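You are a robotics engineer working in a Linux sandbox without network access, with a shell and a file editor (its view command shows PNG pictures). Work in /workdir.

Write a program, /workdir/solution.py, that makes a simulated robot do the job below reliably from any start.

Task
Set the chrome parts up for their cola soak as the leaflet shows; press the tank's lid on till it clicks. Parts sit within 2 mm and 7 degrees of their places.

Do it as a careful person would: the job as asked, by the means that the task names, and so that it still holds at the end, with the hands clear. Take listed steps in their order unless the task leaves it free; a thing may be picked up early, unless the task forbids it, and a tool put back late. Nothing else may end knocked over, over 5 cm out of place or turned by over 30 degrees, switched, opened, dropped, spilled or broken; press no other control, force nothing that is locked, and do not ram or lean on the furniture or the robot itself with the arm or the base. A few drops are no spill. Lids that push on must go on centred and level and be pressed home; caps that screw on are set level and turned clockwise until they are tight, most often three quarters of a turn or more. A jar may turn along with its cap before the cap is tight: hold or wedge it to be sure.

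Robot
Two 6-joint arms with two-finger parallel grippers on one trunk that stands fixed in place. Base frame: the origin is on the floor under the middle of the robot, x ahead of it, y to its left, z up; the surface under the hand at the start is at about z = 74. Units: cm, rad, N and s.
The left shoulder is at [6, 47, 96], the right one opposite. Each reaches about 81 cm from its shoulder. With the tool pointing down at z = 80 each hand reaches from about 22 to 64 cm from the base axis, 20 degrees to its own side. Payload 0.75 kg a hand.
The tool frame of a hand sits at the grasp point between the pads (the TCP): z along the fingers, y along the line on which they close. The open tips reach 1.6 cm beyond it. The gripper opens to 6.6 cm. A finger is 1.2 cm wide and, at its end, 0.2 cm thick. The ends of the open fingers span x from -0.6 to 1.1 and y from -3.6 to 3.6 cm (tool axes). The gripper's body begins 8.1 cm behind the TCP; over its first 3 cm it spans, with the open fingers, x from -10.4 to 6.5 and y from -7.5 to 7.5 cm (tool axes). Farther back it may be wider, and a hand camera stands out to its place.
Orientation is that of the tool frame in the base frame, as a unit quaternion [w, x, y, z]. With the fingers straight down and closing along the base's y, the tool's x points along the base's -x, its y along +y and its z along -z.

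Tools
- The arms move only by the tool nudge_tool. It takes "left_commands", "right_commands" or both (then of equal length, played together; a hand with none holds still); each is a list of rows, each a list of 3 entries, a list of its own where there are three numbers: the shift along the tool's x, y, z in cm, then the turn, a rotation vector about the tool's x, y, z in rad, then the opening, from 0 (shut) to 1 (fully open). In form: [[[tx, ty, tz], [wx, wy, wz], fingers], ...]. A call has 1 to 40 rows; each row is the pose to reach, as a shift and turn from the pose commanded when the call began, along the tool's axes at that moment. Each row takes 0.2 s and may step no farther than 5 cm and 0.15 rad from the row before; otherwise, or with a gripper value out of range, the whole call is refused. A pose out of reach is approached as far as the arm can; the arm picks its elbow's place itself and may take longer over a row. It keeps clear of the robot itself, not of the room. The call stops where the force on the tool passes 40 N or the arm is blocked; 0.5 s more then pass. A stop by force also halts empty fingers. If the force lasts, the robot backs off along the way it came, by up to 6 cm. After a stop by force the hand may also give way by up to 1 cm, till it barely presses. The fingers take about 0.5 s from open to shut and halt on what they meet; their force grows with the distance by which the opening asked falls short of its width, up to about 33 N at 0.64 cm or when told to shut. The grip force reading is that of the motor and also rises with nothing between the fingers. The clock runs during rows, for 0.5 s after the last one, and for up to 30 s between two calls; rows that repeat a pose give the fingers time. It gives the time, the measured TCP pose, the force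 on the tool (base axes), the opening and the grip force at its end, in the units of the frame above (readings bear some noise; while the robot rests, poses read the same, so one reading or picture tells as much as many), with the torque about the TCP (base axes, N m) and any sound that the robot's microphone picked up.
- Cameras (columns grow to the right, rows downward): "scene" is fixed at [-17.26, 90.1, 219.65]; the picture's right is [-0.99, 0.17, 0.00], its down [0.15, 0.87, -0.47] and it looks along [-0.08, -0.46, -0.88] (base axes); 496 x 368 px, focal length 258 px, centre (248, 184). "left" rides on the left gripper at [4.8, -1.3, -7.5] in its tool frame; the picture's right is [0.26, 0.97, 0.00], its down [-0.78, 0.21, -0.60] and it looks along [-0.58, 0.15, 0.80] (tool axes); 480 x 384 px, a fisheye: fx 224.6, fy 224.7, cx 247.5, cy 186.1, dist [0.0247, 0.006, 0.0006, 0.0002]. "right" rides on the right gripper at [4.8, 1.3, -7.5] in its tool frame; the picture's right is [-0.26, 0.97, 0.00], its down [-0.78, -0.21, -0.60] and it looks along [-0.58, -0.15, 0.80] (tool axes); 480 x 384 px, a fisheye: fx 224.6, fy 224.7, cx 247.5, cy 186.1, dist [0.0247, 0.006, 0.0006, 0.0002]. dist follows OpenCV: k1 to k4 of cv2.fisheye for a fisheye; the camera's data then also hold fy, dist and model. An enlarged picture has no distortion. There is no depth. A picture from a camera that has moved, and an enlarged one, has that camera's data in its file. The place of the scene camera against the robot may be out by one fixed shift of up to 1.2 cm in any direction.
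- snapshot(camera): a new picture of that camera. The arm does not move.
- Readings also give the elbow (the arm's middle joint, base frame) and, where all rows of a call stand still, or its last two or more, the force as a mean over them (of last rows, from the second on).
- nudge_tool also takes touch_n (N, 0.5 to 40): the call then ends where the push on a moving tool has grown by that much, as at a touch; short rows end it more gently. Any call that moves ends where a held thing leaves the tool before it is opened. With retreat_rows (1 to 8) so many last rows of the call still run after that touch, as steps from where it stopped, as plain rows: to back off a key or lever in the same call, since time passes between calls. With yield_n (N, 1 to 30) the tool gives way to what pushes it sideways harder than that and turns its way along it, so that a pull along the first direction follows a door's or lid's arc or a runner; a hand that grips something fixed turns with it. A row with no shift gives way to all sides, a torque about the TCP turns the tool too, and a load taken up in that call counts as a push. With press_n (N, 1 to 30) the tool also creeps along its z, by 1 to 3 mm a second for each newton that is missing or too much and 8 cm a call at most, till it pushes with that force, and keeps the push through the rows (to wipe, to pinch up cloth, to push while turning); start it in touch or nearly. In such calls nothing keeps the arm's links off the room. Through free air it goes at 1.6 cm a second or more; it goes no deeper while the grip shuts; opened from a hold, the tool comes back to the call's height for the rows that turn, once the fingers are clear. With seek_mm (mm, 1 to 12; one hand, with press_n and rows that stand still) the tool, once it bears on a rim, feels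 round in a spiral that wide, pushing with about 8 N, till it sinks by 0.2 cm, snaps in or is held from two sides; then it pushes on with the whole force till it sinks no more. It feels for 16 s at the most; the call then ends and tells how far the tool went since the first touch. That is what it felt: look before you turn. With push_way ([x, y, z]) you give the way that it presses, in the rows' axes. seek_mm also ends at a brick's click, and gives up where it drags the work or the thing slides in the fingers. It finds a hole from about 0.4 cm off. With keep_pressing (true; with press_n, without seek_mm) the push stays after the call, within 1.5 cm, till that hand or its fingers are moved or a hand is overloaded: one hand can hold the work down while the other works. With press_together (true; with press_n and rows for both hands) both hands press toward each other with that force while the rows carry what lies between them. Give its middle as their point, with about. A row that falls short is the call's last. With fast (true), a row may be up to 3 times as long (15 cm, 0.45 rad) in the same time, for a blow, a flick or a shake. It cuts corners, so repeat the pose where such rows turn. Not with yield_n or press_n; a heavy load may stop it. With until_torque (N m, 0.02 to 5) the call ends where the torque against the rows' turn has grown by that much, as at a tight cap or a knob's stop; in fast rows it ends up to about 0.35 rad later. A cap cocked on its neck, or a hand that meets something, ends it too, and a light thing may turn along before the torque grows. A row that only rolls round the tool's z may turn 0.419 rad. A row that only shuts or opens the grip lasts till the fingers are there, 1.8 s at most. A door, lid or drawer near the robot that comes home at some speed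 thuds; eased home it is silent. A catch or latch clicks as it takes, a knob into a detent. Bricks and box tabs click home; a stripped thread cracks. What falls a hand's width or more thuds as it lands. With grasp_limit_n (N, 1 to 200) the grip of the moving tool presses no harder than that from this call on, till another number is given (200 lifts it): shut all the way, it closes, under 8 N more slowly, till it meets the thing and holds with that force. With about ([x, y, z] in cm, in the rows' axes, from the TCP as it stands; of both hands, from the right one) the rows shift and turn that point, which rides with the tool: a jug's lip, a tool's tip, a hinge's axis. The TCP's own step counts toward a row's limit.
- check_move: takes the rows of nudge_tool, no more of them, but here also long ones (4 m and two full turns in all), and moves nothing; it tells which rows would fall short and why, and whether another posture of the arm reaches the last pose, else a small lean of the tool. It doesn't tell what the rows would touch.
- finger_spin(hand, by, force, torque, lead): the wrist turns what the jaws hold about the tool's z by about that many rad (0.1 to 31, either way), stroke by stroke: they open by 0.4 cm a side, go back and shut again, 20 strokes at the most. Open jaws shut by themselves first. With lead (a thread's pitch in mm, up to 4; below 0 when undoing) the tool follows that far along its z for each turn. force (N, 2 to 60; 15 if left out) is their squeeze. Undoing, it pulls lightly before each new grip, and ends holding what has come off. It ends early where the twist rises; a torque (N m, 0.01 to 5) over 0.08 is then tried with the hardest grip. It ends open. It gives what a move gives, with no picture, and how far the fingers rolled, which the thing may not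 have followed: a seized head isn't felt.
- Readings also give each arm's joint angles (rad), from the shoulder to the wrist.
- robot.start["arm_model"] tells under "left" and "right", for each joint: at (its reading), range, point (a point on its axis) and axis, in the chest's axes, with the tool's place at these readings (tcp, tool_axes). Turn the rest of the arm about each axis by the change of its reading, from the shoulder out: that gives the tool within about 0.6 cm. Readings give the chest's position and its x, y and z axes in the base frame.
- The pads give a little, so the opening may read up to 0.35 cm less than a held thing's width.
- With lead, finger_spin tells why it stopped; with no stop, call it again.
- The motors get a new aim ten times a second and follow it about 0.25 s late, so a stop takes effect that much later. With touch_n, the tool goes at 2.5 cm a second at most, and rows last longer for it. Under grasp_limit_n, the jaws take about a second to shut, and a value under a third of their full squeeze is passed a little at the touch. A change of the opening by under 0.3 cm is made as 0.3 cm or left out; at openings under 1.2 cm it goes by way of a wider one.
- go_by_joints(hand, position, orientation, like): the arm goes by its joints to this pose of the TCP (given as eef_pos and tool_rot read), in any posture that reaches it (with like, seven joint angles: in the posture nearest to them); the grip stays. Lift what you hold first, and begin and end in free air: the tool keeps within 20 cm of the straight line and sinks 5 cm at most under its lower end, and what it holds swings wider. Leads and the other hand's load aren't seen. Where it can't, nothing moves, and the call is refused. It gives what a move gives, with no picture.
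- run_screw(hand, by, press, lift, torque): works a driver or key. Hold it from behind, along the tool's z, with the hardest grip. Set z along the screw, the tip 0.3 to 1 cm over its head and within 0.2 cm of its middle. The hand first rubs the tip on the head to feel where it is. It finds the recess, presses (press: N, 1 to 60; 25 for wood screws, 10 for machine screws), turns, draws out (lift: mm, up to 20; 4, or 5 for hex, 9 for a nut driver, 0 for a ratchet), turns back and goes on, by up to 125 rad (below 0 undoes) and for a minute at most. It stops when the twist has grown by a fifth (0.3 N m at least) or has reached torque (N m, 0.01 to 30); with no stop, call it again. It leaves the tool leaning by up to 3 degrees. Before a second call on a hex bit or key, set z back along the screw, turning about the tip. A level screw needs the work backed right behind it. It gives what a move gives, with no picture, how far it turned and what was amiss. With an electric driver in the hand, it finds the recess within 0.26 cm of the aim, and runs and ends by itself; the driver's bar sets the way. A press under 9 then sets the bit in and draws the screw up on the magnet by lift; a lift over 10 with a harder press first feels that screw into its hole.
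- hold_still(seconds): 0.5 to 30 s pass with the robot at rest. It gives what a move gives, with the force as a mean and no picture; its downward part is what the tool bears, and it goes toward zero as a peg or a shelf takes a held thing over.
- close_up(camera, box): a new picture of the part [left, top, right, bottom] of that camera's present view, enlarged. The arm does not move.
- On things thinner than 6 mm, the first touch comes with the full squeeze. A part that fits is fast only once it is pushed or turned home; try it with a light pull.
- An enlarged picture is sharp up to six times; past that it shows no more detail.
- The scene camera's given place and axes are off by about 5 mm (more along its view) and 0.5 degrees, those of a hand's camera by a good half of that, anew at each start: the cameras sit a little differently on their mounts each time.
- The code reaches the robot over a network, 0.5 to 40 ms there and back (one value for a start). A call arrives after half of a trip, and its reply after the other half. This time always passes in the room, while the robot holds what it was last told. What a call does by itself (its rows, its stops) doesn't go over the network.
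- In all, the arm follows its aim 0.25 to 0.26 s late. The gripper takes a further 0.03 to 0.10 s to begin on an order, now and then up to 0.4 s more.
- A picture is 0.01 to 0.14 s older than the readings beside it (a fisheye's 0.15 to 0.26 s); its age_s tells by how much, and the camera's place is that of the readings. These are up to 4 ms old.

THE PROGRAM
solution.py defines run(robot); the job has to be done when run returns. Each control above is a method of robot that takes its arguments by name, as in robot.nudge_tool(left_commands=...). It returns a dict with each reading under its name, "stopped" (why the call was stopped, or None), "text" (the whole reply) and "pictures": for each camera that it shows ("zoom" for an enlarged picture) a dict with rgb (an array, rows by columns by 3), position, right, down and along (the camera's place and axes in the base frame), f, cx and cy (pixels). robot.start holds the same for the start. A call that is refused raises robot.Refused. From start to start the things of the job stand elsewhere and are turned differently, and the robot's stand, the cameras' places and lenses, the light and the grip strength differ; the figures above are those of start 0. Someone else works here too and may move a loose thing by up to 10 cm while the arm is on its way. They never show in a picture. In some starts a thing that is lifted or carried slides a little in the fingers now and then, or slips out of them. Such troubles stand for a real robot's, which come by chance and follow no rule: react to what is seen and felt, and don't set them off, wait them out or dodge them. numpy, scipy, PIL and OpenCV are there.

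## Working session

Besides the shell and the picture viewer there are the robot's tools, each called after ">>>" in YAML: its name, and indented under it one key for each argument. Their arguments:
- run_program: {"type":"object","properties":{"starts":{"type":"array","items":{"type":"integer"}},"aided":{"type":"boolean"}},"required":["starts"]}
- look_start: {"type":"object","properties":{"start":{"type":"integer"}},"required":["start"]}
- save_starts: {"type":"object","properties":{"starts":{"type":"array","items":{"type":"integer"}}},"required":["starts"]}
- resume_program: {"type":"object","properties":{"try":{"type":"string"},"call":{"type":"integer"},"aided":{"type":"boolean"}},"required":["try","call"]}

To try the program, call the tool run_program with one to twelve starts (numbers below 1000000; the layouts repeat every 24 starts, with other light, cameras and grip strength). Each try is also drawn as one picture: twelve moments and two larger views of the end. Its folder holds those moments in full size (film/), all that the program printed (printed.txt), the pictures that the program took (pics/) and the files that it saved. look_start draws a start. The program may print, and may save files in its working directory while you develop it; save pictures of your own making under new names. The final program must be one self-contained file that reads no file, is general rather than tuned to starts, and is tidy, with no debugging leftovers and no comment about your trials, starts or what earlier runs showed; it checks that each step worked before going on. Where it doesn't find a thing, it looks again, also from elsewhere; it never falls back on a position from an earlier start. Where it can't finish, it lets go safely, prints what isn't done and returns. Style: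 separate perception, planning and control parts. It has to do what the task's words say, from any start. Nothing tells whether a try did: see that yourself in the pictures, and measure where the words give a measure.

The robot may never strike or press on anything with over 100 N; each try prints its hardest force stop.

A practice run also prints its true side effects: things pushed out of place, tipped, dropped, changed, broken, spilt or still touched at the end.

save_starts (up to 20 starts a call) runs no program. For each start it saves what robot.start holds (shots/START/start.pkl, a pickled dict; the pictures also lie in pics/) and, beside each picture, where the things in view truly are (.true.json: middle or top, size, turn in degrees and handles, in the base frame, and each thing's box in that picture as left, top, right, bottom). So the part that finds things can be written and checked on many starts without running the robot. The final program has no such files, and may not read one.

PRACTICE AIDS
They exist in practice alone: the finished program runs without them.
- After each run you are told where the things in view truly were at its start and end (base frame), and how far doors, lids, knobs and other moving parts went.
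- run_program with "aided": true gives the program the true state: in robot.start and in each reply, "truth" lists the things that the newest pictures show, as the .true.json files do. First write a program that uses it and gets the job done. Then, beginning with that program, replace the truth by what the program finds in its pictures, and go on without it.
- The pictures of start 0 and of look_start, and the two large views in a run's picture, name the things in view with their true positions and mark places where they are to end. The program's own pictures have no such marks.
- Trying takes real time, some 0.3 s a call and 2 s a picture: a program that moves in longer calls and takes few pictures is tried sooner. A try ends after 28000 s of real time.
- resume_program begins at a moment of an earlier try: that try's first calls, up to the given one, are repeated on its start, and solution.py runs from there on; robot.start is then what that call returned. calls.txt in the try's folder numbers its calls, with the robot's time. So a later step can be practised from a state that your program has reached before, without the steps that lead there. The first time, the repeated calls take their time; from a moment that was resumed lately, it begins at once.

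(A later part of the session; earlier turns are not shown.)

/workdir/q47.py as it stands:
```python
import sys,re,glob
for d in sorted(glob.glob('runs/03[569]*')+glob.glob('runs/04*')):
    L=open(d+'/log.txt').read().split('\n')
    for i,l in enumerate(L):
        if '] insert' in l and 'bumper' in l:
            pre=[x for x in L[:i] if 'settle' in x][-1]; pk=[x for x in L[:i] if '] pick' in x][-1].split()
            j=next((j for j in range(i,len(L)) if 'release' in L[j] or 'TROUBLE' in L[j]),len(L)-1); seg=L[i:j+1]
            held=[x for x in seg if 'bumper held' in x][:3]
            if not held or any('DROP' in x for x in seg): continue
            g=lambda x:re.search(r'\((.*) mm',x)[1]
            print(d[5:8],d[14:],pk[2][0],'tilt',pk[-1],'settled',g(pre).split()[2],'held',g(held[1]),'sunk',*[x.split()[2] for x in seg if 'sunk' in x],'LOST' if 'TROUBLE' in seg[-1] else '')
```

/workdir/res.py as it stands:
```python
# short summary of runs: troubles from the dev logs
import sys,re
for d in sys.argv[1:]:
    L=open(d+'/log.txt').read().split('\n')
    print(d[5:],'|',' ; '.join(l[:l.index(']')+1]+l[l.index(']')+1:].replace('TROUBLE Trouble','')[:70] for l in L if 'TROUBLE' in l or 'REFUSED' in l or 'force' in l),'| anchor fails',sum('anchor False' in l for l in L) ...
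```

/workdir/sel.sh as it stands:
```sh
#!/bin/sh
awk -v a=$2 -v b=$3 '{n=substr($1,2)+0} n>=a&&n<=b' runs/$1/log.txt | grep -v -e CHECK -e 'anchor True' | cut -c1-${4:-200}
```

>>> run_program:
  starts: [129,153,137,138,139,140,141,142,143,144,145,146]

```text
start 129: the program ran to its end; ended at 965 s after 804 calls; force stops 0; side effects: none; picture: runs/043_start129/film.png
truly, at the start (base frame, cm): yellow soak rack middle [60.8, 25.1, 76.9], turned -115.0 degrees; large chrome rim middle [52.4, 41.7, 75.5], turned -89.0 degrees; large chrome rim middle [29.5, 13.4, 74.9], turned 142.0 degrees; large chrome grille middle [42.1, -2.9, 76.1], turned 172.0 degrees; long chrome bumper middle [34.7, -15.2, 74.7], turned -107.0 degrees; small red funnel middle [38.6, 6.9, 77.1], turned 81.0 degrees; blue tank lid middle [59.0, -15.4, 76.0], turned -108.0 degrees; wooden funnel stand middle [45.3, -15.5, 75.6], turned -90.0 degrees; shipping label middle [45.5, -38.0, 81.5], turned -90.0 degrees; glass soak tank middle [57.8, 6.0, 77.7], turned -90.0 degrees
truly, at the end (base frame, cm): yellow soak rack middle [44.7, 4.3, 77.4], turned -99.0 degrees; large chrome rim middle [43.9, -0.3, 76.4], turned 3.0 degrees; large chrome rim middle [45.5, 8.9, 76.4], turned 88.0 degrees; large chrome grille middle [48.2, 3.6, 77.0], turned -99.0 degrees; long chrome bumper middle [41.2, 4.8, 76.8], turned 81.0 degrees; small red funnel middle [44.8, 4.3, 83.5], turned -126.0 degrees; blue tank lid middle [44.8, 4.3, 81.4], turned -99.0 degrees; shipping label middle [45.5, -38.0, 81.5], turned -90.0 degrees; label feeder middle [48.1, -38.0, 77.7], turned -90.0 degrees; brown carton left wall middle [28.0, -54.0, 74.8], turned to 2.0 degrees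 (shut 90.0, open 0.0); brown carton left bottom flap middle [19.5, -54.0, 74.8], turned to 0.0 degrees (shut 90.0, open 0.0); brown carton left top flap middle [36.5, -54.0, 74.8], turned to 0.0 degrees (shut 90.0, open 0.0); brown carton middle [28.0, -57.5, 74.2], turned -90.0 degrees; brown carton front bottom flap middle [19.1, -57.5, 74.2], turned to 0.0 degrees (shut 90.0, open 0.0); brown carton front top flap middle [36.9, -57.5, 74.2], turned to 0.0 degrees (shut 90.0, open 0.0); blue rim set box middle [48.0, -52.5, 75.5], turned -90.0 degrees
truly, parts that move: brown carton left wall turns from 90 (shut) to 0 (open) degrees: 2 at the start, 2 to 2 on the way, 2 at the end; brown carton left bottom flap turns from 90 (shut) to 0 (open) degrees: 0 at the start, 0 to 0 on the way, 0 at the end; brown carton left top flap turns from 90 (shut) to 0 (open) degrees: 0 at the start, 0 to 0 on the way, 0 at the end; brown carton front bottom flap turns from 90 (shut) to 0 (open) degrees: 0 at the start, 0 to 0 on the way, 0 at the end; brown carton front top flap turns from 90 (shut) to 0 (open) degrees: 0 at the start, 0 to 0 on the way, 0 at the end
Trouble: the funnel does not show where it should be

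start 153: the program ran to its end; ended at 964 s after 783 calls; force stops 0; side effects: none; picture: runs/043_start153/film.png
truly, at the start (base frame, cm): yellow soak rack middle [60.8, 25.1, 76.9], turned -115.0 degrees; large chrome rim middle [52.4, 41.7, 75.5], turned -89.0 degrees; large chrome rim middle [29.5, 13.4, 74.9], turned 142.0 degrees; large chrome grille middle [42.1, -2.9, 76.1], turned 172.0 degrees; long chrome bumper middle [34.7, -15.2, 74.7], turned -107.0 degrees; small red funnel middle [38.6, 6.9, 77.1], turned 81.0 degrees; blue tank lid middle [59.0, -15.4, 76.0], turned -108.0 degrees; wooden funnel stand middle [45.3, -15.5, 75.6], turned -90.0 degrees; shipping label middle [45.5, -38.0, 81.5], turned -90.0 degrees; glass soak tank middle [57.8, 6.0, 77.7], turned -90.0 degrees; label feeder middle [48.1, -38.0, 77.7], turned -90.0 degrees
truly, at the end (base frame, cm): yellow soak rack middle [44.8, 4.4, 77.4], turned -99.0 degrees; large chrome rim middle [45.5, 9.0, 76.4], turned 171.0 degrees; large chrome rim middle [44.0, -0.2, 76.4], turned -78.0 degrees; large chrome grille middle [48.3, 3.9, 77.0], turned -99.0 degrees; long chrome bumper middle [41.2, 4.9, 76.8], turned 81.0 degrees; small red funnel middle [44.8, 4.3, 83.5], turned -150.0 degrees; blue tank lid middle [44.7, 4.4, 81.4], turned -99.0 degrees; shipping label middle [45.5, -38.0, 81.5], turned -90.0 degrees; brown carton left wall middle [28.0, -54.0, 74.8], turned to 2.0 degrees (shut 90.0, open 0.0); label feeder middle [48.1, -38.0, 77.7], turned -90.0 degrees; brown carton left bottom flap middle [19.5, -54.0, 74.8], turned to 0.0 degrees (shut 90.0, open 0.0); brown carton left top flap middle [36.5, -54.0, 74.8], turned to 0.0 degrees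 (shut 90.0, open 0.0); brown carton middle [28.0, -57.5, 74.2], turned -90.0 degrees; brown carton front bottom flap middle [19.1, -57.5, 74.2], turned to 0.0 degrees (shut 90.0, open 0.0); brown carton front top flap middle [36.9, -57.5, 74.2], turned to 0.0 degrees (shut 90.0, open 0.0); blue rim set box middle [48.0, -52.5, 75.5], turned -90.0 degrees
truly, parts that move: brown carton left wall turns from 90 (shut) to 0 (open) degrees: 2 at the start, 2 to 2 on the way, 2 at the end; brown carton left bottom flap turns from 90 (shut) to 0 (open) degrees: 0 at the start, 0 to 0 on the way, 0 at the end; brown carton left top flap turns from 90 (shut) to 0 (open) degrees: 0 at the start, 0 to 0 on the way, 0 at the end; brown carton front bottom flap turns from 90 (shut) to 0 (open) degrees: 0 at the start, 0 to 0 on the way, 0 at the end; brown carton front top flap turns from 90 (shut) to 0 (open) degrees: 0 at the start, 0 to 0 on the way, 0 at the end
Trouble: the rim does not show where it should be

start 137: the program ran to its end; ended at 801 s after 665 calls; force stops 0; side effects: none; picture: runs/043_start137/film.png
truly, at the start (base frame, cm): yellow soak rack middle [35.8, 18.5, 76.8], turned -96.0 degrees; large chrome rim middle [53.2, 31.3, 75.5], turned 106.0 degrees; large chrome rim middle [49.5, 19.6, 75.5], turned -27.0 degrees; large chrome grille middle [61.6, 17.9, 76.1], turned -80.0 degrees; long chrome bumper middle [38.3, 3.0, 75.9], turned 81.0 degrees; small red funnel middle [28.5, -5.9, 76.5], turned 61.0 degrees; blue tank lid middle [59.8, -27.5, 76.0], turned -90.0 degrees; wooden funnel stand middle [45.3, -25.5, 75.6], turned -90.0 degrees
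truly, at the end (base frame, cm): yellow soak rack middle [43.9, -1.1, 77.4], turned -104.0 degrees; large chrome rim middle [42.8, -5.6, 76.4], turned 95.0 degrees; large chrome rim middle [45.1, 3.4, 76.4], turned -104.0 degrees; large chrome grille middle [47.5, -2.0, 77.0], turned 76.0 degrees; long chrome bumper middle [40.5, -0.1, 76.8], turned -104.0 degrees; small red funnel middle [44.0, -1.1, 83.5], turned -100.0 degrees; blue tank lid middle [44.0, -1.1, 81.4], turned -103.0 degrees; shipping label middle [45.5, -48.0, 81.5], turned -90.0 degrees; wooden funnel stand middle [45.3, -25.5, 75.6], turned -90.0 degrees; label feeder middle [48.1, -48.0, 77.7], turned -90.0 degrees; teal club t-shirt middle [50.5, 49.1, 78.1], its own corners (two of the hem, then the upper outer ends) [[36.9, 53.5, 74.2], [50.5, 50.9, 74.1], [41.9, 41.4, 74.3], [43.5, 57.0, 74.1]], the middle of its top edge [64.4, 48.2, 74.9], 13% lying open; brown carton left wall middle [28.0, -64.0, 74.8], turned to 2.0 degrees (shut 90.0, open 0.0); brown carton left bottom flap middle [19.5, -64.0, 74.8], turned to 0.0 degrees (shut 90.0, open 0.0); brown carton left top flap middle [36.5, -64.0, 74.8], turned to 0.0 degrees (shut 90.0, open 0.0); brown carton middle [28.0, -67.5, 74.2], turned -90.0 degrees; brown carton front bottom flap middle [19.1, -67.5, 74.2], turned to 0.0 degrees (shut 90.0, open 0.0)
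truly, parts that move: brown carton left wall turns from 90 (shut) to 0 (open) degrees: 2 at the start, 2 to 2 on the way, 2 at the end; brown carton left bottom flap turns from 90 (shut) to 0 (open) degrees: 0 at the start, 0 to 0 on the way, 0 at the end; brown carton left top flap turns from 90 (shut) to 0 (open) degrees: 0 at the start, 0 to 0 on the way, 0 at the end; brown carton front bottom flap turns from 90 (shut) to 0 (open) degrees: 0 at the start, 0 to 0 on the way, 0 at the end; brown carton front top flap turns from 90 (shut) to 0 (open) degrees: 0 at the start, 0 to 0 on the way, 0 at the end
Trouble: the rack does not show where it should be

start 138: the program ran to its end; ended at 1018 s after 865 calls; force stops 0; side effects: none; picture: runs/043_start138/film.png
truly, at the start (base frame, cm): yellow soak rack middle [60.4, 25.3, 76.9], turned -155.0 degrees; large chrome rim middle [38.3, 34.3, 75.5], turned -29.0 degrees; large chrome rim middle [45.9, -3.4, 75.5], turned -12.0 degrees; large chrome grille middle [31.9, -8.2, 75.5], turned -130.0 degrees; long chrome bumper middle [37.9, 20.8, 75.9], turned 108.0 degrees; small red funnel middle [30.2, 6.9, 76.5], turned -150.0 degrees; blue tank lid middle [59.9, -16.2, 76.0], turned -93.0 degrees; wooden funnel stand middle [45.3, -15.5, 75.6], turned -90.0 degrees; glass soak tank middle [57.8, 6.0, 77.7], turned -90.0 degrees; shipping label middle [45.5, -38.0, 81.5], turned -90.0 degrees; green project board middle [64.8, 6.0, 74.3], turned -90.0 degrees; label feeder middle [48.1, -38.0, 77.7], turned -90.0 degrees
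truly, at the end (base frame, cm): yellow soak rack middle [44.3, 0.2, 77.4], turned -99.0 degrees; large chrome rim middle [45.0, 4.8, 76.4], turned 96.0 degrees; large chrome rim middle [43.7, -4.4, 76.4], turned 28.0 degrees; large chrome grille middle [47.9, -0.3, 77.0], turned 82.0 degrees; long chrome bumper middle [40.8, 0.8, 76.8], turned -98.0 degrees; small red funnel middle [44.2, 0.1, 83.5], turned 53.0 degrees; blue tank lid middle [44.2, 0.2, 81.4], turned -99.0 degrees; shipping label middle [45.5, -38.0, 81.5], turned -90.0 degrees; brown carton left wall middle [28.0, -54.0, 74.8], turned to 2.0 degrees (shut 90.0, open 0.0); label feeder middle [48.1, -38.0, 77.7], turned -90.0 degrees; brown carton left bottom flap middle [19.5, -54.0, 74.8], turned to 0.0 degrees (shut 90.0, open 0.0); brown carton left top flap middle [36.5, -54.0, 74.8], turned to 0.0 degrees (shut 90.0, open 0.0); brown carton middle [28.0, -57.5, 74.2], turned -90.0 degrees; brown carton front bottom flap middle [19.1, -57.5, 74.2], turned to 0.0 degrees (shut 90.0, open 0.0); brown carton front top flap middle [36.9, -57.5, 74.2], turned to 0.0 degrees (shut 90.0, open 0.0); blue rim set box middle [48.0, -52.5, 75.5], turned -90.0 degrees
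truly, parts that move: brown carton left wall turns from 90 (shut) to 0 (open) degrees: 2 at the start, 2 to 2 on the way, 2 at the end; brown carton left bottom flap turns from 90 (shut) to 0 (open) degrees: 0 at the start, 0 to 0 on the way, 0 at the end; brown carton left top flap turns from 90 (shut) to 0 (open) degrees: 0 at the start, 0 to 0 on the way, 0 at the end; brown carton front bottom flap turns from 90 (shut) to 0 (open) degrees: 0 at the start, 0 to 0 on the way, 0 at the end; brown carton front top flap turns from 90 (shut) to 0 (open) degrees: 0 at the start, 0 to 0 on the way, 0 at the end
Trouble: the bumper does not go into its place

start 139: the program ran to its end; ended at 1282 s after 925 calls; force stops 0; side effects: none; picture: runs/043_start139/film.png
truly, at the start (base frame, cm): yellow soak rack middle [62.9, 30.2, 76.9], turned -90.0 degrees; large chrome rim middle [48.4, 41.7, 75.5], turned -161.0 degrees; large chrome rim middle [45.9, 12.0, 75.5], turned 113.0 degrees; large chrome grille middle [34.0, -0.7, 75.5], turned 84.0 degrees; long chrome bumper middle [36.9, 29.3, 75.9], turned -9.0 degrees; small red funnel middle [33.0, 16.3, 76.5], turned -131.0 degrees; blue tank lid middle [59.7, -15.9, 76.0], turned 105.0 degrees; wooden funnel stand middle [45.3, -15.5, 75.6], turned -90.0 degrees; shipping label middle [45.5, -38.0, 81.5], turned -90.0 degrees; glass soak tank middle [57.8, 6.0, 77.7], turned -90.0 degrees; label feeder middle [48.1, -38.0, 77.7], turned -90.0 degrees; green project board middle [64.8, 6.0, 74.3], turned -90.0 degrees
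truly, at the end (base frame, cm): yellow soak rack middle [44.2, 8.1, 77.4], turned -88.0 degrees; large chrome rim middle [44.0, 12.8, 76.4], turned 118.0 degrees; large chrome rim middle [44.4, 3.5, 76.4], turned 113.0 degrees; large chrome grille middle [47.7, 8.3, 77.0], turned 92.0 degrees; long chrome bumper middle [40.6, 8.0, 76.8], turned 92.0 degrees; small red funnel middle [44.2, 8.1, 83.5], turned 1.0 degrees; blue tank lid middle [44.2, 8.2, 81.4], turned 92.0 degrees; shipping label middle [45.5, -38.0, 81.5], turned -90.0 degrees; brown carton left wall middle [28.0, -54.0, 74.8], turned to 2.0 degrees (shut 90.0, open 0.0); label feeder middle [48.1, -38.0, 77.7], turned -90.0 degrees; brown carton left bottom flap middle [19.5, -54.0, 74.8], turned to 0.0 degrees (shut 90.0, open 0.0); brown carton left top flap middle [36.5, -54.0, 74.8], turned to 0.0 degrees (shut 90.0, open 0.0); brown carton middle [28.0, -57.5, 74.2], turned -90.0 degrees; brown carton front bottom flap middle [19.1, -57.5, 74.2], turned to 0.0 degrees (shut 90.0, open 0.0); brown carton front top flap middle [36.9, -57.5, 74.2], turned to 0.0 degrees (shut 90.0, open 0.0); blue rim set box middle [48.0, -52.5, 75.5], turned -90.0 degrees
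truly, parts that move: brown carton left wall turns from 90 (shut) to 0 (open) degrees: 2 at the start, 2 to 2 on the way, 2 at the end; brown carton left bottom flap turns from 90 (shut) to 0 (open) degrees: 0 at the start, 0 to 0 on the way, 0 at the end; brown carton left top flap turns from 90 (shut) to 0 (open) degrees: 0 at the start, 0 to 0 on the way, 0 at the end; brown carton front bottom flap turns from 90 (shut) to 0 (open) degrees: 0 at the start, 0 to 0 on the way, 0 at the end; brown carton front top flap turns from 90 (shut) to 0 (open) degrees: 0 at the start, 0 to 0 on the way, 0 at the end; brown carton back top flap turns from 90 (shut) to 0 (open) degrees: 0 at the start, 0 to 0 on the way, 0 at the end; brown carton back wall turns from 90 (shut) to 0 (open) degrees: 178 at the start, 178 to 178 on the way, 178 at the end
Trouble: the fingers stand at 0.0 cm and do not hold the bumper

start 140: the program ran to its end; ended at 790 s after 635 calls; force stops 0; side effects: none; picture: runs/043_start140/film.png
truly, at the start (base frame, cm): yellow soak rack middle [58.5, 19.8, 76.9], turned 3.0 degrees; large chrome rim middle [53.5, 31.7, 75.5], turned 112.0 degrees; large chrome rim middle [44.1, -1.7, 75.5], turned 173.0 degrees; large chrome grille middle [44.9, 10.4, 76.1], turned 151.0 degrees; long chrome bumper middle [36.9, 18.3, 75.3], turned 88.0 degrees; small red funnel middle [32.2, -12.2, 76.5], turned 163.0 degrees; blue tank lid middle [59.8, -27.5, 76.0], turned -90.0 degrees; wooden funnel stand middle [45.3, -25.5, 75.6], turned -90.0 degrees; teal club t-shirt middle [50.5, 49.1, 78.1], its own corners (two of the hem, then the upper outer ends) [[36.9, 53.5, 74.2], [50.5, 50.9, 74.1], [41.9, 41.4, 74.3],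 [43.5, 57.0, 74.1]], the middle of its top edge [64.4, 48.2, 74.9], 13% lying open; glass soak tank middle [57.8, -4.0, 77.7], turned -90.0 degrees
truly, at the end (base frame, cm): yellow soak rack middle [45.1, 1.7, 77.4], turned -95.0 degrees; large chrome rim middle [45.6, 6.4, 76.4], turned -103.0 degrees; large chrome rim middle [44.7, -2.9, 76.4], turned -12.0 degrees; large chrome grille middle [48.8, 1.4, 77.0], turned 85.0 degrees; long chrome bumper middle [41.6, 2.0, 76.8], turned -95.0 degrees; small red funnel middle [45.1, 1.8, 83.5], turned -53.0 degrees; blue tank lid middle [45.1, 1.8, 81.4], turned -96.0 degrees; shipping label middle [45.5, -48.0, 81.5], turned -90.0 degrees; wooden funnel stand middle [45.3, -25.5, 75.6], turned -90.0 degrees; label feeder middle [48.1, -48.0, 77.7], turned -90.0 degrees; teal club t-shirt middle [50.5, 49.1, 78.1], its own corners (two of the hem, then the upper outer ends) [[36.9, 53.5, 74.2], [50.5, 50.9, 74.1], [41.9, 41.4, 74.3], [43.5, 57.0, 74.1]], the middle of its top edge [64.4, 48.2, 74.9], 13% lying open; brown carton left wall middle [28.0, -64.0, 74.8], turned to 2.0 degrees (shut 90.0, open 0.0); brown carton left bottom flap middle [19.5, -64.0, 74.8], turned to 0.0 degrees (shut 90.0, open 0.0); brown carton left top flap middle [36.5, -64.0, 74.8], turned to 0.0 degrees (shut 90.0, open 0.0); brown carton middle [28.0, -67.5, 74.2], turned -90.0 degrees; brown carton front bottom flap middle [19.1, -67.5, 74.2], turned to 0.0 degrees (shut 90.0, open 0.0)
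truly, parts that move: brown carton left wall turns from 90 (shut) to 0 (open) degrees: 2 at the start, 2 to 2 on the way, 2 at the end; brown carton left bottom flap turns from 90 (shut) to 0 (open) degrees: 0 at the start, 0 to 0 on the way, 0 at the end; brown carton left top flap turns from 90 (shut) to 0 (open) degrees: 0 at the start, 0 to 0 on the way, 0 at the end; brown carton front bottom flap turns from 90 (shut) to 0 (open) degrees: 0 at the start, 0 to 0 on the way, 0 at the end; brown carton front top flap turns from 90 (shut) to 0 (open) degrees: 0 at the start, 0 to 0 on the way, 0 at the end

start 141: the program ran to its end; ended at 730 s after 621 calls; force stops 0; side effects: none; picture: runs/043_start141/film.png
truly, at the start (base frame, cm): yellow soak rack middle [38.0, -0.6, 76.9], turned 110.0 degrees; large chrome rim middle [49.2, 29.1, 75.5], turned 100.0 degrees; large chrome rim middle [46.6, 20.0, 75.5], turned -130.0 degrees; large chrome grille middle [38.4, 14.1, 76.1], turned 145.0 degrees; long chrome bumper middle [40.9, -20.4, 75.9], turned 177.0 degrees; small red funnel middle [34.8, -13.8, 76.5], turned 89.0 degrees; blue tank lid middle [59.8, -27.5, 76.0], turned -90.0 degrees; glass soak tank middle [57.8, -4.0, 77.7], turned -90.0 degrees; wooden funnel stand middle [45.3, -25.5, 75.6], turned -90.0 degrees; green project board middle [64.8, -4.0, 74.3], turned -90.0 degrees; shipping label middle [45.5, -48.0, 81.5], turned -90.0 degrees
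truly, at the end (base frame, cm): yellow soak rack middle [45.3, 6.2, 77.4], turned -105.0 degrees; large chrome rim middle [46.5, 10.7, 76.4], turned -4.0 degrees; large chrome rim middle [44.1, 1.7, 76.4], turned -71.0 degrees; large chrome grille middle [48.8, 5.2, 77.0], turned -105.0 degrees; long chrome bumper middle [41.8, 7.0, 76.8], turned 75.0 degrees; small red funnel middle [45.4, 6.3, 83.5], turned -29.0 degrees; blue tank lid middle [45.4, 6.2, 81.4], turned -105.0 degrees; shipping label middle [45.5, -48.0, 81.5], turned -90.0 degrees; wooden funnel stand middle [45.3, -25.5, 75.6], turned -90.0 degrees; label feeder middle [48.1, -48.0, 77.7], turned -90.0 degrees; teal club t-shirt middle [50.5, 49.1, 78.1], its own corners (two of the hem, then the upper outer ends) [[36.9, 53.5, 74.2], [50.5, 50.9, 74.1], [41.9, 41.4, 74.3], [43.5, 57.0, 74.1]], the middle of its top edge [64.4, 48.2, 74.9], 13% lying open; brown carton left wall middle [28.0, -64.0, 74.8], turned to 2.0 degrees (shut 90.0, open 0.0); brown carton left bottom flap middle [19.5, -64.0, 74.8], turned to 0.0 degrees (shut 90.0, open 0.0); brown carton left top flap middle [36.5, -64.0, 74.8], turned to 0.0 degrees (shut 90.0, open 0.0); brown carton middle [28.0, -67.5, 74.2], turned -90.0 degrees; brown carton front bottom flap middle [19.1, -67.5, 74.2], turned to 0.0 degrees (shut 90.0, open 0.0)
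truly, parts that move: brown carton left wall turns from 90 (shut) to 0 (open) degrees: 2 at the start, 2 to 2 on the way, 2 at the end; brown carton left bottom flap turns from 90 (shut) to 0 (open) degrees: 0 at the start, 0 to 0 on the way, 0 at the end; brown carton left top flap turns from 90 (shut) to 0 (open) degrees: 0 at the start, 0 to 0 on the way, 0 at the end; brown carton front bottom flap turns from 90 (shut) to 0 (open) degrees: 0 at the start, 0 to 0 on the way, 0 at the end; brown carton front top flap turns from 90 (shut) to 0 (open) degrees: 0 at the start, 0 to 0 on the way, 0 at the end

start 142: the program ran to its end; ended at 728 s after 623 calls; force stops 0; side effects: none; picture: runs/043_start142/film.png
truly, at the start (base frame, cm): yellow soak rack middle [60.0, 25.0, 76.9], turned -78.0 degrees; large chrome rim middle [48.5, 37.5, 75.5], turned 163.0 degrees; large chrome rim middle [46.3, 21.4, 75.5], turned 22.0 degrees; large chrome grille middle [33.3, 19.3, 75.5], turned 137.0 degrees; long chrome bumper middle [42.5, 3.9, 75.9], turned 58.0 degrees; small red funnel middle [35.4, -11.0, 75.6], turned -76.0 degrees; blue tank lid middle [59.8, -17.5, 76.0], turned -90.0 degrees; wooden funnel stand middle [45.3, -15.5, 75.6], turned -90.0 degrees; shipping label middle [45.5, -38.0, 81.5], turned -90.0 degrees; glass soak tank middle [57.8, 6.0, 77.7], turned -90.0 degrees; label feeder middle [48.1, -38.0, 77.7], turned -90.0 degrees; green project board middle [64.8, 6.0, 74.3], turned -90.0 degrees
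truly, at the end (base frame, cm): yellow soak rack middle [44.4, 6.1, 77.4], turned -89.0 degrees; large chrome rim middle [44.4, 1.4, 76.4], turned -62.0 degrees; large chrome rim middle [44.3, 10.8, 76.4], turned 6.0 degrees; large chrome grille middle [47.9, 6.1, 77.0], turned -89.0 degrees; long chrome bumper middle [40.7, 6.0, 76.8], turned -89.0 degrees; small red funnel middle [44.3, 6.1, 83.5], turned 96.0 degrees; blue tank lid middle [44.3, 6.0, 81.4], turned -89.0 degrees; shipping label middle [45.5, -38.0, 81.5], turned -90.0 degrees; brown carton left wall middle [28.0, -54.0, 74.8], turned to 2.0 degrees (shut 90.0, open 0.0); label feeder middle [48.1, -38.0, 77.7], turned -90.0 degrees; brown carton left bottom flap middle [19.5, -54.0, 74.8], turned to 0.0 degrees (shut 90.0, open 0.0); brown carton left top flap middle [36.5, -54.0, 74.8], turned to 0.0 degrees (shut 90.0, open 0.0); brown carton middle [28.0, -57.5, 74.2], turned -90.0 degrees; brown carton front bottom flap middle [19.1, -57.5, 74.2], turned to 0.0 degrees (shut 90.0, open 0.0); brown carton front top flap middle [36.9, -57.5, 74.2], turned to 0.0 degrees (shut 90.0, open 0.0); blue rim set box middle [48.0, -52.5, 75.5], turned -90.0 degrees
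truly, parts that move: brown carton left wall turns from 90 (shut) to 0 (open) degrees: 2 at the start, 2 to 2 on the way, 2 at the end; brown carton left bottom flap turns from 90 (shut) to 0 (open) degrees: 0 at the start, 0 to 0 on the way, 0 at the end; brown carton left top flap turns from 90 (shut) to 0 (open) degrees: 0 at the start, 0 to 0 on the way, 0 at the end; brown carton front bottom flap turns from 90 (shut) to 0 (open) degrees: 0 at the start, 0 to 0 on the way, 0 at the end; brown carton front top flap turns from 90 (shut) to 0 (open) degrees: 0 at the start, 0 to 0 on the way, 0 at the end

start 143: the program ran to its end; ended at 713 s after 594 calls; force stops 0; side effects: none; picture: runs/043_start143/film.png
truly, at the start (base frame, cm): yellow soak rack middle [36.2, 9.2, 76.8], turned -69.0 degrees; large chrome rim middle [42.4, 28.5, 75.2], turned 87.0 degrees; large chrome rim middle [45.3, -3.8, 75.5], turned -152.0 degrees; large chrome grille middle [38.8, -11.7, 76.1], turned 23.0 degrees; long chrome bumper middle [39.6, -21.5, 75.9], turned 180.0 degrees; small red funnel middle [36.2, -29.0, 76.5], turned -132.0 degrees; blue tank lid middle [59.8, -32.5, 76.0], turned -90.0 degrees; wooden funnel stand middle [45.3, -30.5, 75.6], turned -90.0 degrees; shipping label middle [45.5, -53.0, 81.5], turned -90.0 degrees; label feeder middle [48.1, -53.0, 77.7], turned -90.0 degrees; glass soak tank middle [57.8, -9.0, 77.7], turned -90.0 degrees
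truly, at the end (base frame, cm): yellow soak rack middle [45.4, -10.8, 77.4], turned -91.0 degrees; large chrome rim middle [45.3, -15.5, 76.4], turned 127.0 degrees; large chrome rim middle [45.5, -6.1, 76.4], turned -91.0 degrees; large chrome grille middle [49.1, -10.8, 77.0], turned -91.0 degrees; long chrome bumper middle [41.8, -10.7, 76.8], turned 88.0 degrees; small red funnel middle [45.3, -10.8, 83.5], turned 15.0 degrees; blue tank lid middle [45.3, -10.8, 81.4], turned -91.0 degrees; shipping label middle [45.5, -53.0, 81.5], turned -90.0 degrees; wooden funnel stand middle [45.3, -30.5, 75.6], turned -90.0 degrees; teal club t-shirt middle [50.5, 44.1, 78.1], its own corners (two of the hem, then the upper outer ends) [[36.9, 48.5, 74.2], [50.5, 45.9, 74.1], [41.9, 36.4, 74.3], [43.5, 52.0, 74.1]], the middle of its top edge [64.4, 43.2, 74.9], 13% lying open; label feeder middle [48.1, -53.0, 77.7], turned -90.0 degrees; glass soak tank middle [45.3, -10.8, 77.7], turned -91.0 degrees; brown carton left wall middle [28.0, -69.0, 74.8], turned to 2.0 degrees (shut 90.0, open 0.0); brown carton left bottom flap middle [19.5, -69.0, 74.8], turned to 0.0 degrees (shut 90.0, open 0.0); brown carton left top flap middle [36.5, -69.0, 74.8], turned to 0.0 degrees (shut 90.0, open 0.0)
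truly, parts that move: brown carton left wall turns from 90 (shut) to 0 (open) degrees: 2 at the start, 2 to 2 on the way, 2 at the end; brown carton left bottom flap turns from 90 (shut) to 0 (open) degrees: 0 at the start, 0 to 0 on the way, 0 at the end; brown carton left top flap turns from 90 (shut) to 0 (open) degrees: 0 at the start, 0 to 0 on the way, 0 at the end; brown carton front top flap turns from 90 (shut) to 0 (open) degrees: 0 at the start, 0 to 0 on the way, 0 at the end

start 144: the program ran to its end; ended at 939 s after 711 calls; force stops 0; side effects: none; picture: runs/043_start144/film.png
truly, at the start (base frame, cm): yellow soak rack middle [60.8, 24.9, 76.9], turned 136.0 degrees; large chrome rim middle [41.1, 30.7, 75.5], turned -96.0 degrees; large chrome rim middle [39.3, 19.1, 75.5], turned -61.0 degrees; large chrome grille middle [39.2, 25.6, 76.1], turned 170.0 degrees; long chrome bumper middle [35.8, -6.2, 75.7], turned -53.0 degrees; small red funnel middle [45.9, -10.6, 77.1], turned 8.0 degrees; blue tank lid middle [59.8, -22.5, 76.0], turned -90.0 degrees; glass soak tank middle [57.8, 1.0, 77.7], turned -90.0 degrees; wooden funnel stand middle [45.3, -20.5, 75.6], turned -90.0 degrees; green project board middle [64.8, 1.0, 74.3], turned -90.0 degrees; teal club t-shirt middle [50.4, 54.1, 78.1], its own corners (two of the hem, then the upper outer ends) [[36.9, 58.5, 74.2], [50.5, 55.9, 74.1], [41.9, 46.5, 74.3], [43.5, 62.0, 74.1]], the middle of its top edge [64.4, 53.2, 74.9], 13% lying open
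truly, at the end (base frame, cm): yellow soak rack middle [43.9, 7.7, 77.4], turned -77.0 degrees; large chrome rim middle [42.9, 12.2, 76.4], turned -127.0 degrees; large chrome rim middle [45.1, 3.1, 76.4], turned -53.0 degrees; large chrome grille middle [47.5, 8.5, 77.0], turned -77.0 degrees; long chrome bumper middle [40.4, 6.8, 76.8], turned 103.0 degrees; small red funnel middle [44.1, 7.6, 83.5], turned 125.0 degrees; blue tank lid middle [44.0, 7.6, 81.4], turned -76.0 degrees; shipping label middle [45.5, -43.0, 81.5], turned -90.0 degrees; label feeder middle [48.1, -43.0, 77.7], turned -90.0 degrees; brown carton left wall middle [28.0, -59.0, 74.8], turned to 2.0 degrees (shut 90.0, open 0.0); wooden funnel stand middle [45.3, -20.5, 75.6], turned -90.0 degrees; brown carton left bottom flap middle [19.5, -59.0, 74.8], turned to 0.0 degrees (shut 90.0, open 0.0); brown carton left top flap middle [36.5, -59.0, 74.8], turned to 0.0 degrees (shut 90.0, open 0.0); brown carton middle [28.0, -62.5, 74.2], turned -90.0 degrees; teal club t-shirt middle [50.4, 54.1, 78.1], its own corners (two of the hem, then the upper outer ends) [[36.9, 58.5, 74.2], [50.5, 55.9, 74.1], [41.9, 46.5, 74.3], [43.5, 62.0, 74.1]], the middle of its top edge [64.4, 53.2, 74.9], 13% lying open; brown carton front bottom flap middle [19.1, -62.5, 74.2], turned to 0.0 degrees (shut 90.0, open 0.0)
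truly, parts that move: brown carton left wall turns from 90 (shut) to 0 (open) degrees: 2 at the start, 2 to 2 on the way, 2 at the end; brown carton left bottom flap turns from 90 (shut) to 0 (open) degrees: 0 at the start, 0 to 0 on the way, 0 at the end; brown carton left top flap turns from 90 (shut) to 0 (open) degrees: 0 at the start, 0 to 0 on the way, 0 at the end; brown carton front bottom flap turns from 90 (shut) to 0 (open) degrees: 0 at the start, 0 to 0 on the way, 0 at the end; brown carton front top flap turns from 90 (shut) to 0 (open) degrees: 0 at the start, 0 to 0 on the way, 0 at the end
Trouble: the left arm was stopped on its way: stopped in row 13 (left hand): the held thing left the tool; the commanded pose is now the measured one
Trouble: the fingers stand at 0.0 cm and do not hold the bumper

start 145: the program ran to its end; ended at 910 s after 701 calls; force stops 0; side effects: none; picture: runs/043_start145/film.png
truly, at the start (base frame, cm): yellow soak rack middle [59.3, 18.5, 76.9], turned -90.0 degrees; large chrome rim middle [49.2, 27.9, 75.5], turned -169.0 degrees; large chrome rim middle [38.7, 18.4, 75.5], turned -177.0 degrees; large chrome grille middle [35.4, -6.1, 75.9], turned 166.0 degrees; long chrome bumper middle [39.2, -13.9, 75.9], turned -27.0 degrees; small red funnel middle [45.3, -25.5, 77.3], turned -90.0 degrees; blue tank lid middle [61.3, -26.5, 76.0], turned 74.0 degrees; glass soak tank middle [57.8, -4.0, 77.7], turned -90.0 degrees; wooden funnel stand middle [45.3, -25.5, 75.6], turned -90.0 degrees; green project board middle [64.8, -4.0, 74.3], turned -90.0 degrees; teal club t-shirt middle [50.5, 49.1, 78.1], its own corners (two of the hem, then the upper outer ends) [[36.9, 53.5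, 74.2], [50.5, 50.9, 74.1], [41.9, 41.4, 74.3], [43.5, 57.0, 74.1]], the middle of its top edge [64.4, 48.2, 74.9], 13% lying open; shipping label middle [45.5, -48.0, 81.5], turned -90.0 degrees
truly, at the end (base frame, cm): yellow soak rack middle [44.6, 2.6, 77.4], turned -104.0 degrees; large chrome rim middle [43.5, -2.0, 76.4], turned -65.0 degrees; large chrome rim middle [45.7, 7.1, 76.4], turned 93.0 degrees; large chrome grille middle [48.1, 1.7, 77.0], turned 76.0 degrees; long chrome bumper middle [41.2, 3.5, 76.8], turned -104.0 degrees; small red funnel middle [44.6, 2.6, 83.5], turned 91.0 degrees; blue tank lid middle [44.6, 2.6, 81.4], turned 76.0 degrees; shipping label middle [45.5, -48.0, 81.5], turned -90.0 degrees; wooden funnel stand middle [45.3, -25.5, 75.6], turned -90.0 degrees; label feeder middle [48.1, -48.0, 77.7], turned -90.0 degrees; teal club t-shirt middle [50.5, 49.1, 78.1], its own corners (two of the hem, then the upper outer ends) [[36.9, 53.5, 74.2], [50.5, 50.9, 74.1], [41.9, 41.4, 74.3], [43.5, 57.0, 74.1]], the middle of its top edge [64.4, 48.2, 74.9], 13% lying open; brown carton left wall middle [28.0, -64.0, 74.8], turned to 2.0 degrees (shut 90.0, open 0.0); brown carton left bottom flap middle [19.5, -64.0, 74.8], turned to 0.0 degrees (shut 90.0, open 0.0); brown carton left top flap middle [36.5, -64.0, 74.8], turned to 0.0 degrees (shut 90.0, open 0.0); brown carton middle [28.0, -67.5, 74.2], turned -90.0 degrees; brown carton front bottom flap middle [19.1, -67.5, 74.2], turned to 0.0 degrees (shut 90.0, open 0.0)
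truly, parts that move: brown carton left wall turns from 90 (shut) to 0 (open) degrees: 2 at the start, 2 to 2 on the way, 2 at the end; brown carton left bottom flap turns from 90 (shut) to 0 (open) degrees: 0 at the start, 0 to 0 on the way, 0 at the end; brown carton left top flap turns from 90 (shut) to 0 (open) degrees: 0 at the start, 0 to 0 on the way, 0 at the end; brown carton front bottom flap turns from 90 (shut) to 0 (open) degrees: 0 at the start, 0 to 0 on the way, 0 at the end; brown carton front top flap turns from 90 (shut) to 0 (open) degrees: 0 at the start, 0 to 0 on the way, 0 at the end
Trouble: the fingers did not get round the bumper

start 146: the program ran to its end; ended at 823 s after 675 calls; force stops 0; side effects: none; picture: runs/043_start146/film.png
truly, at the start (base frame, cm): yellow soak rack middle [61.8, 17.7, 76.9], turned 178.0 degrees; large chrome rim middle [41.0, 27.3, 75.5], turned 54.0 degrees; large chrome rim middle [45.1, 6.3, 75.5], turned 105.0 degrees; large chrome grille middle [50.3, 22.8, 76.1], turned 93.0 degrees; long chrome bumper middle [35.8, 4.6, 75.8], turned -141.0 degrees; small red funnel middle [35.1, -4.9, 76.5], turned 63.0 degrees; blue tank lid middle [60.9, -29.5, 76.0], turned 72.0 degrees; wooden funnel stand middle [45.3, -25.5, 75.6], turned -90.0 degrees; teal club t-shirt middle [50.4, 49.1, 78.1], its own corners (two of the hem, then the upper outer ends) [[36.9, 53.5, 74.2], [50.5, 50.9, 74.1], [41.9, 41.5, 74.3], [43.5, 57.0, 74.1]], the middle of its top edge [64.4, 48.2, 74.9], 13% lying open; shipping label middle [45.5, -48.0, 81.5], turned -90.0 degrees; glass soak tank middle [57.8, -4.0, 77.7], turned -90.0 degrees
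truly, at the end (base frame, cm): yellow soak rack middle [44.6, 1.5, 77.4], turned -82.0 degrees; large chrome rim middle [45.3, -3.1, 76.4], turned -177.0 degrees; large chrome rim middle [43.9, 6.1, 76.4], turned 144.0 degrees; large chrome grille middle [48.2, 2.1, 77.0], turned -82.0 degrees; long chrome bumper middle [41.1, 1.0, 76.8], turned -81.0 degrees; small red funnel middle [44.7, 1.4, 83.5], turned 10.0 degrees; blue tank lid middle [44.7, 1.5, 81.4], turned 98.0 degrees; shipping label middle [45.5, -48.0, 81.5], turned -90.0 degrees; wooden funnel stand middle [45.3, -25.5, 75.6], turned -90.0 degrees; label feeder middle [48.1, -48.0, 77.7], turned -90.0 degrees; teal club t-shirt middle [50.4, 49.1, 78.1], its own corners (two of the hem, then the upper outer ends) [[36.9, 53.5, 74.2], [50.5, 50.9, 74.1], [41.9, 41.5, 74.3], [43.5, 57.0, 74.1]], the middle of its top edge [64.4, 48.2, 74.9], 13% lying open; brown carton left wall middle [28.0, -64.0, 74.8], turned to 2.0 degrees (shut 90.0, open 0.0); brown carton left bottom flap middle [19.5, -64.0, 74.8], turned to 0.0 degrees (shut 90.0, open 0.0); brown carton left top flap middle [36.5, -64.0, 74.8], turned to 0.0 degrees (shut 90.0, open 0.0); brown carton middle [28.0, -67.5, 74.2], turned -90.0 degrees; brown carton front bottom flap middle [19.1, -67.5, 74.2], turned to 0.0 degrees (shut 90.0, open 0.0)
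truly, parts that move: brown carton left wall turns from 90 (shut) to 0 (open) degrees: 2 at the start, 2 to 2 on the way, 2 at the end; brown carton left bottom flap turns from 90 (shut) to 0 (open) degrees: 0 at the start, 0 to 0 on the way, 0 at the end; brown carton left top flap turns from 90 (shut) to 0 (open) degrees: 0 at the start, 0 to 0 on the way, 0 at the end; brown carton front bottom flap turns from 90 (shut) to 0 (open) degrees: 0 at the start, 0 to 0 on the way, 0 at the end; brown carton front top flap turns from 90 (shut) to 0 (open) degrees: 0 at the start, 0 to 0 on the way, 0 at the end
```

```bash
cd /workdir; python3 res.py runs/043_start1{38,39,44,45} | cut -c1-250; python3 q47.py 2>&1 | tail -14 | cut -c1-160; for s in 139 144 145; do n=$(grep "TROUBLE.*bumper" runs/043_start$s/log.txt | head -1 | sed 's/\[\([0-9]*\)\].*/\1/'); echo == $s; ./sel.sh 043_start$s $((n-19)) $n 130 | tail -12; grep STOCK runs/043_start$s/log.txt | grep -o "per([^)]*)" | tr '\n' ' '; done
```

```text
043_start138 | [535] ('the bumper does not go into its place') | anchor fails 0 | inserts 9 heights 37 centre 2
043_start139 | [424] ('the fingers stand at 0.0 cm and do not hold the bumper') | anchor fails 3 | inserts 8 heights 30 centre 0
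043_start144 | [113] ('the left arm was stopped on its way: stopped in row 13 (left hand): ; [454] ('the fingers stand at 0.0 cm and do not hold the bumper') | anchor fails 2 | inserts 7 heights 21 centre 0
043_start145 | [385] ('the fingers did not get round the bumper') | anchor fails 0 | inserts 7 heights 25 centre 1
043 129 l tilt 5 settled -0.6 held -1.3 0.3 0.7 sunk 0.01 
043 137 l tilt 5 settled -0.1 held 0.4 -0.1 1.4 sunk 0.76 0.04 
043 138 l tilt 8 settled -0.0 held -0.9 0.3 -0.6 sunk 0.59 1.16 0.85 0.73 0.77 0.36 0.34 LOST
043 138 l tilt 0 settled 0.4 held -0.9 0.2 -0.5 sunk -0.02 
043 139 l tilt 9 settled -0.2 held -1.2 -0.0 -0.0 sunk 0.30 
043 139 l tilt 0 settled 0.3 held -1.0 -0.2 -1.1 sunk 0.08 
043 140 l tilt 5 settled 0.1 held 0.3 -0.1 0.5 sunk 0.05 
043 141 l tilt 5 settled 0.2 held -2.5 0.6 0.3 sunk -0.02 
043 142 l tilt 0 settled 0.6 held -0.1 0.2 2.0 sunk -0.05 
043 143 r tilt 2 settled -0.0 held 0.2 -0.0 -0.6 sunk 0.67 -0.02 
043 144 l tilt 5 settled 0.4 held -0.4 0.0 -0.4 sunk 0.50 0.03 
043 145 l tilt 0 settled 1.0 held 0.1 0.1 -1.1 sunk -0.08 
043 146 l tilt 0 settled -0.2 held -0.4 -0.2 1.2 sunk -0.01 
043 153 l tilt 5 settled -2.1 held -1.4 0.1 -0.2 sunk 0.14 
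== 139
[411] height grille 0.06 (0.6 -0.2 0.4 mm; 0.3 0.5 0.1 deg)
[411] height bumper 0.93 (-1.4 -0.6 8.9 mm; 0.2 1.5 -0.1 deg)
[411] STATE ack(0.12 -0.07 0.59 1/0) rim(4.72 0.02 0.39 15/1) rim(-4.69 0.01 0.42 -15/1) lle(0.02 3.66 0.44 -180/1)
[411] pick left bumper 0.3 tilt 3
[415] anchor False (0.0 0.0 0.0 mm; 0.0 0.0 0.0 deg)
[416] fit bumper q0.40 seen 49 (-0.1 -0.3 -0.0 mm; -0.0 0.0 0.0 deg)
[416] fit bumper q0.40 seen 49 (-0.1 -0.4 -0.0 mm; -0.0 0.0 0.0 deg)
[418] settle 0 0.08 (-0.3 0.6 -1.0 mm; 0.4 0.2 0.1 deg)
[419] settle 1 0.05 (0.2 -0.0 1.2 mm; 0.4 0.3 0.1 deg)
[420] settle 1 0.10 (-0.4 0.5 -0.8 mm; 0.8 0.6 0.1 deg)
[422] sunk -0.52 -0.9 0.9 -2.2 | -1.4 1.3 -5.2
[424] TROUBLE Trouble('the fingers stand at 0.0 cm and do not hold the bumper')
per(37.2 29.3 75.8 171/6) per(41.7 8.3 76.8 92/50) per(47.0 30.6 76.4 0/51) == 144
[436] fit bumper q0.48 seen 48 (-0.5 0.4 -0.0 mm; -0.1 0.2 0.1 deg)
[436] STATE rim(-4.69 0.00 0.39 -15/0) rim(4.73 0.01 0.40 165/0) lle(0.01 3.64 0.41 -180/0) ack(-0.08 -0.08 0.59 -0/0)
[436] pick left bumper 0.4 tilt 5
[443] fit bumper q0.54 seen 49 (0.1 0.5 -0.1 mm; 0.0 -0.3 0.1 deg)
[443] fit bumper q0.54 seen 49 (0.1 0.5 -0.1 mm; 0.0 -0.3 0.1 deg)
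[445] settle 0 0.09 (-0.9 -0.0 -0.2 mm; -0.0 0.0 -0.0 deg)
[447] settle 2 0.06 (-0.1 -0.4 0.9 mm; 0.1 -0.2 0.2 deg)
[450] settle 3 0.12 (-0.9 0.8 -0.1 mm; 0.1 -0.2 0.3 deg)
[452] sunk -0.44 -0.6 1.5 -2.0 | -1.1 1.3 -4.4
[454] TROUBLE Trouble('the fingers stand at 0.0 cm and do not hold the bumper')
per(35.6 -6.1 75.6 127/4) per(35.6 -6.1 75.6 127/4) per(30.4 5.6 75.3 90/0) == 145
[370] fit bumper q0.29 seen 48 (0.2 -0.1 -0.0 mm; 0.0 0.1 0.4 deg)
[372] settle 0 0.22 (-0.9 1.6 -2.9 mm; 0.4 0.1 0.1 deg)
[374] settle 2 0.05 (0.2 -0.5 0.1 mm; 0.3 0.0 0.1 deg)
[375] settle 1 0.56 (1.6 -2.4 5.9 mm; -0.3 -0.4 0.1 deg)
[377] settle 2 0.08 (-0.4 0.5 -0.9 mm; 0.1 -0.1 0.0 deg)
[378] settle 1 0.53 (1.1 -1.8 6.0 mm; -0.5 -0.5 0.1 deg)
[382] settle 4 0.04 (0.2 -0.3 -0.3 mm; -0.2 -0.4 -0.1 deg)
[383] settle 1 0.44 (0.1 0.2 5.4 mm; 0.1 -0.4 -0.2 deg)
[384] settle 1 0.09 (-0.7 0.4 -1.0 mm; 0.1 -0.2 -0.2 deg)
[385] settle 1 0.49 (0.8 -0.7 6.0 mm; -0.2 -0.5 -0.1 deg)
[385] TROUBLE Trouble('the fingers did not get round the bumper')
[385] take_stock
per(39.2 -13.9 75.9 154/2) per(30.9 -2.1 75.3 90/0) 
```

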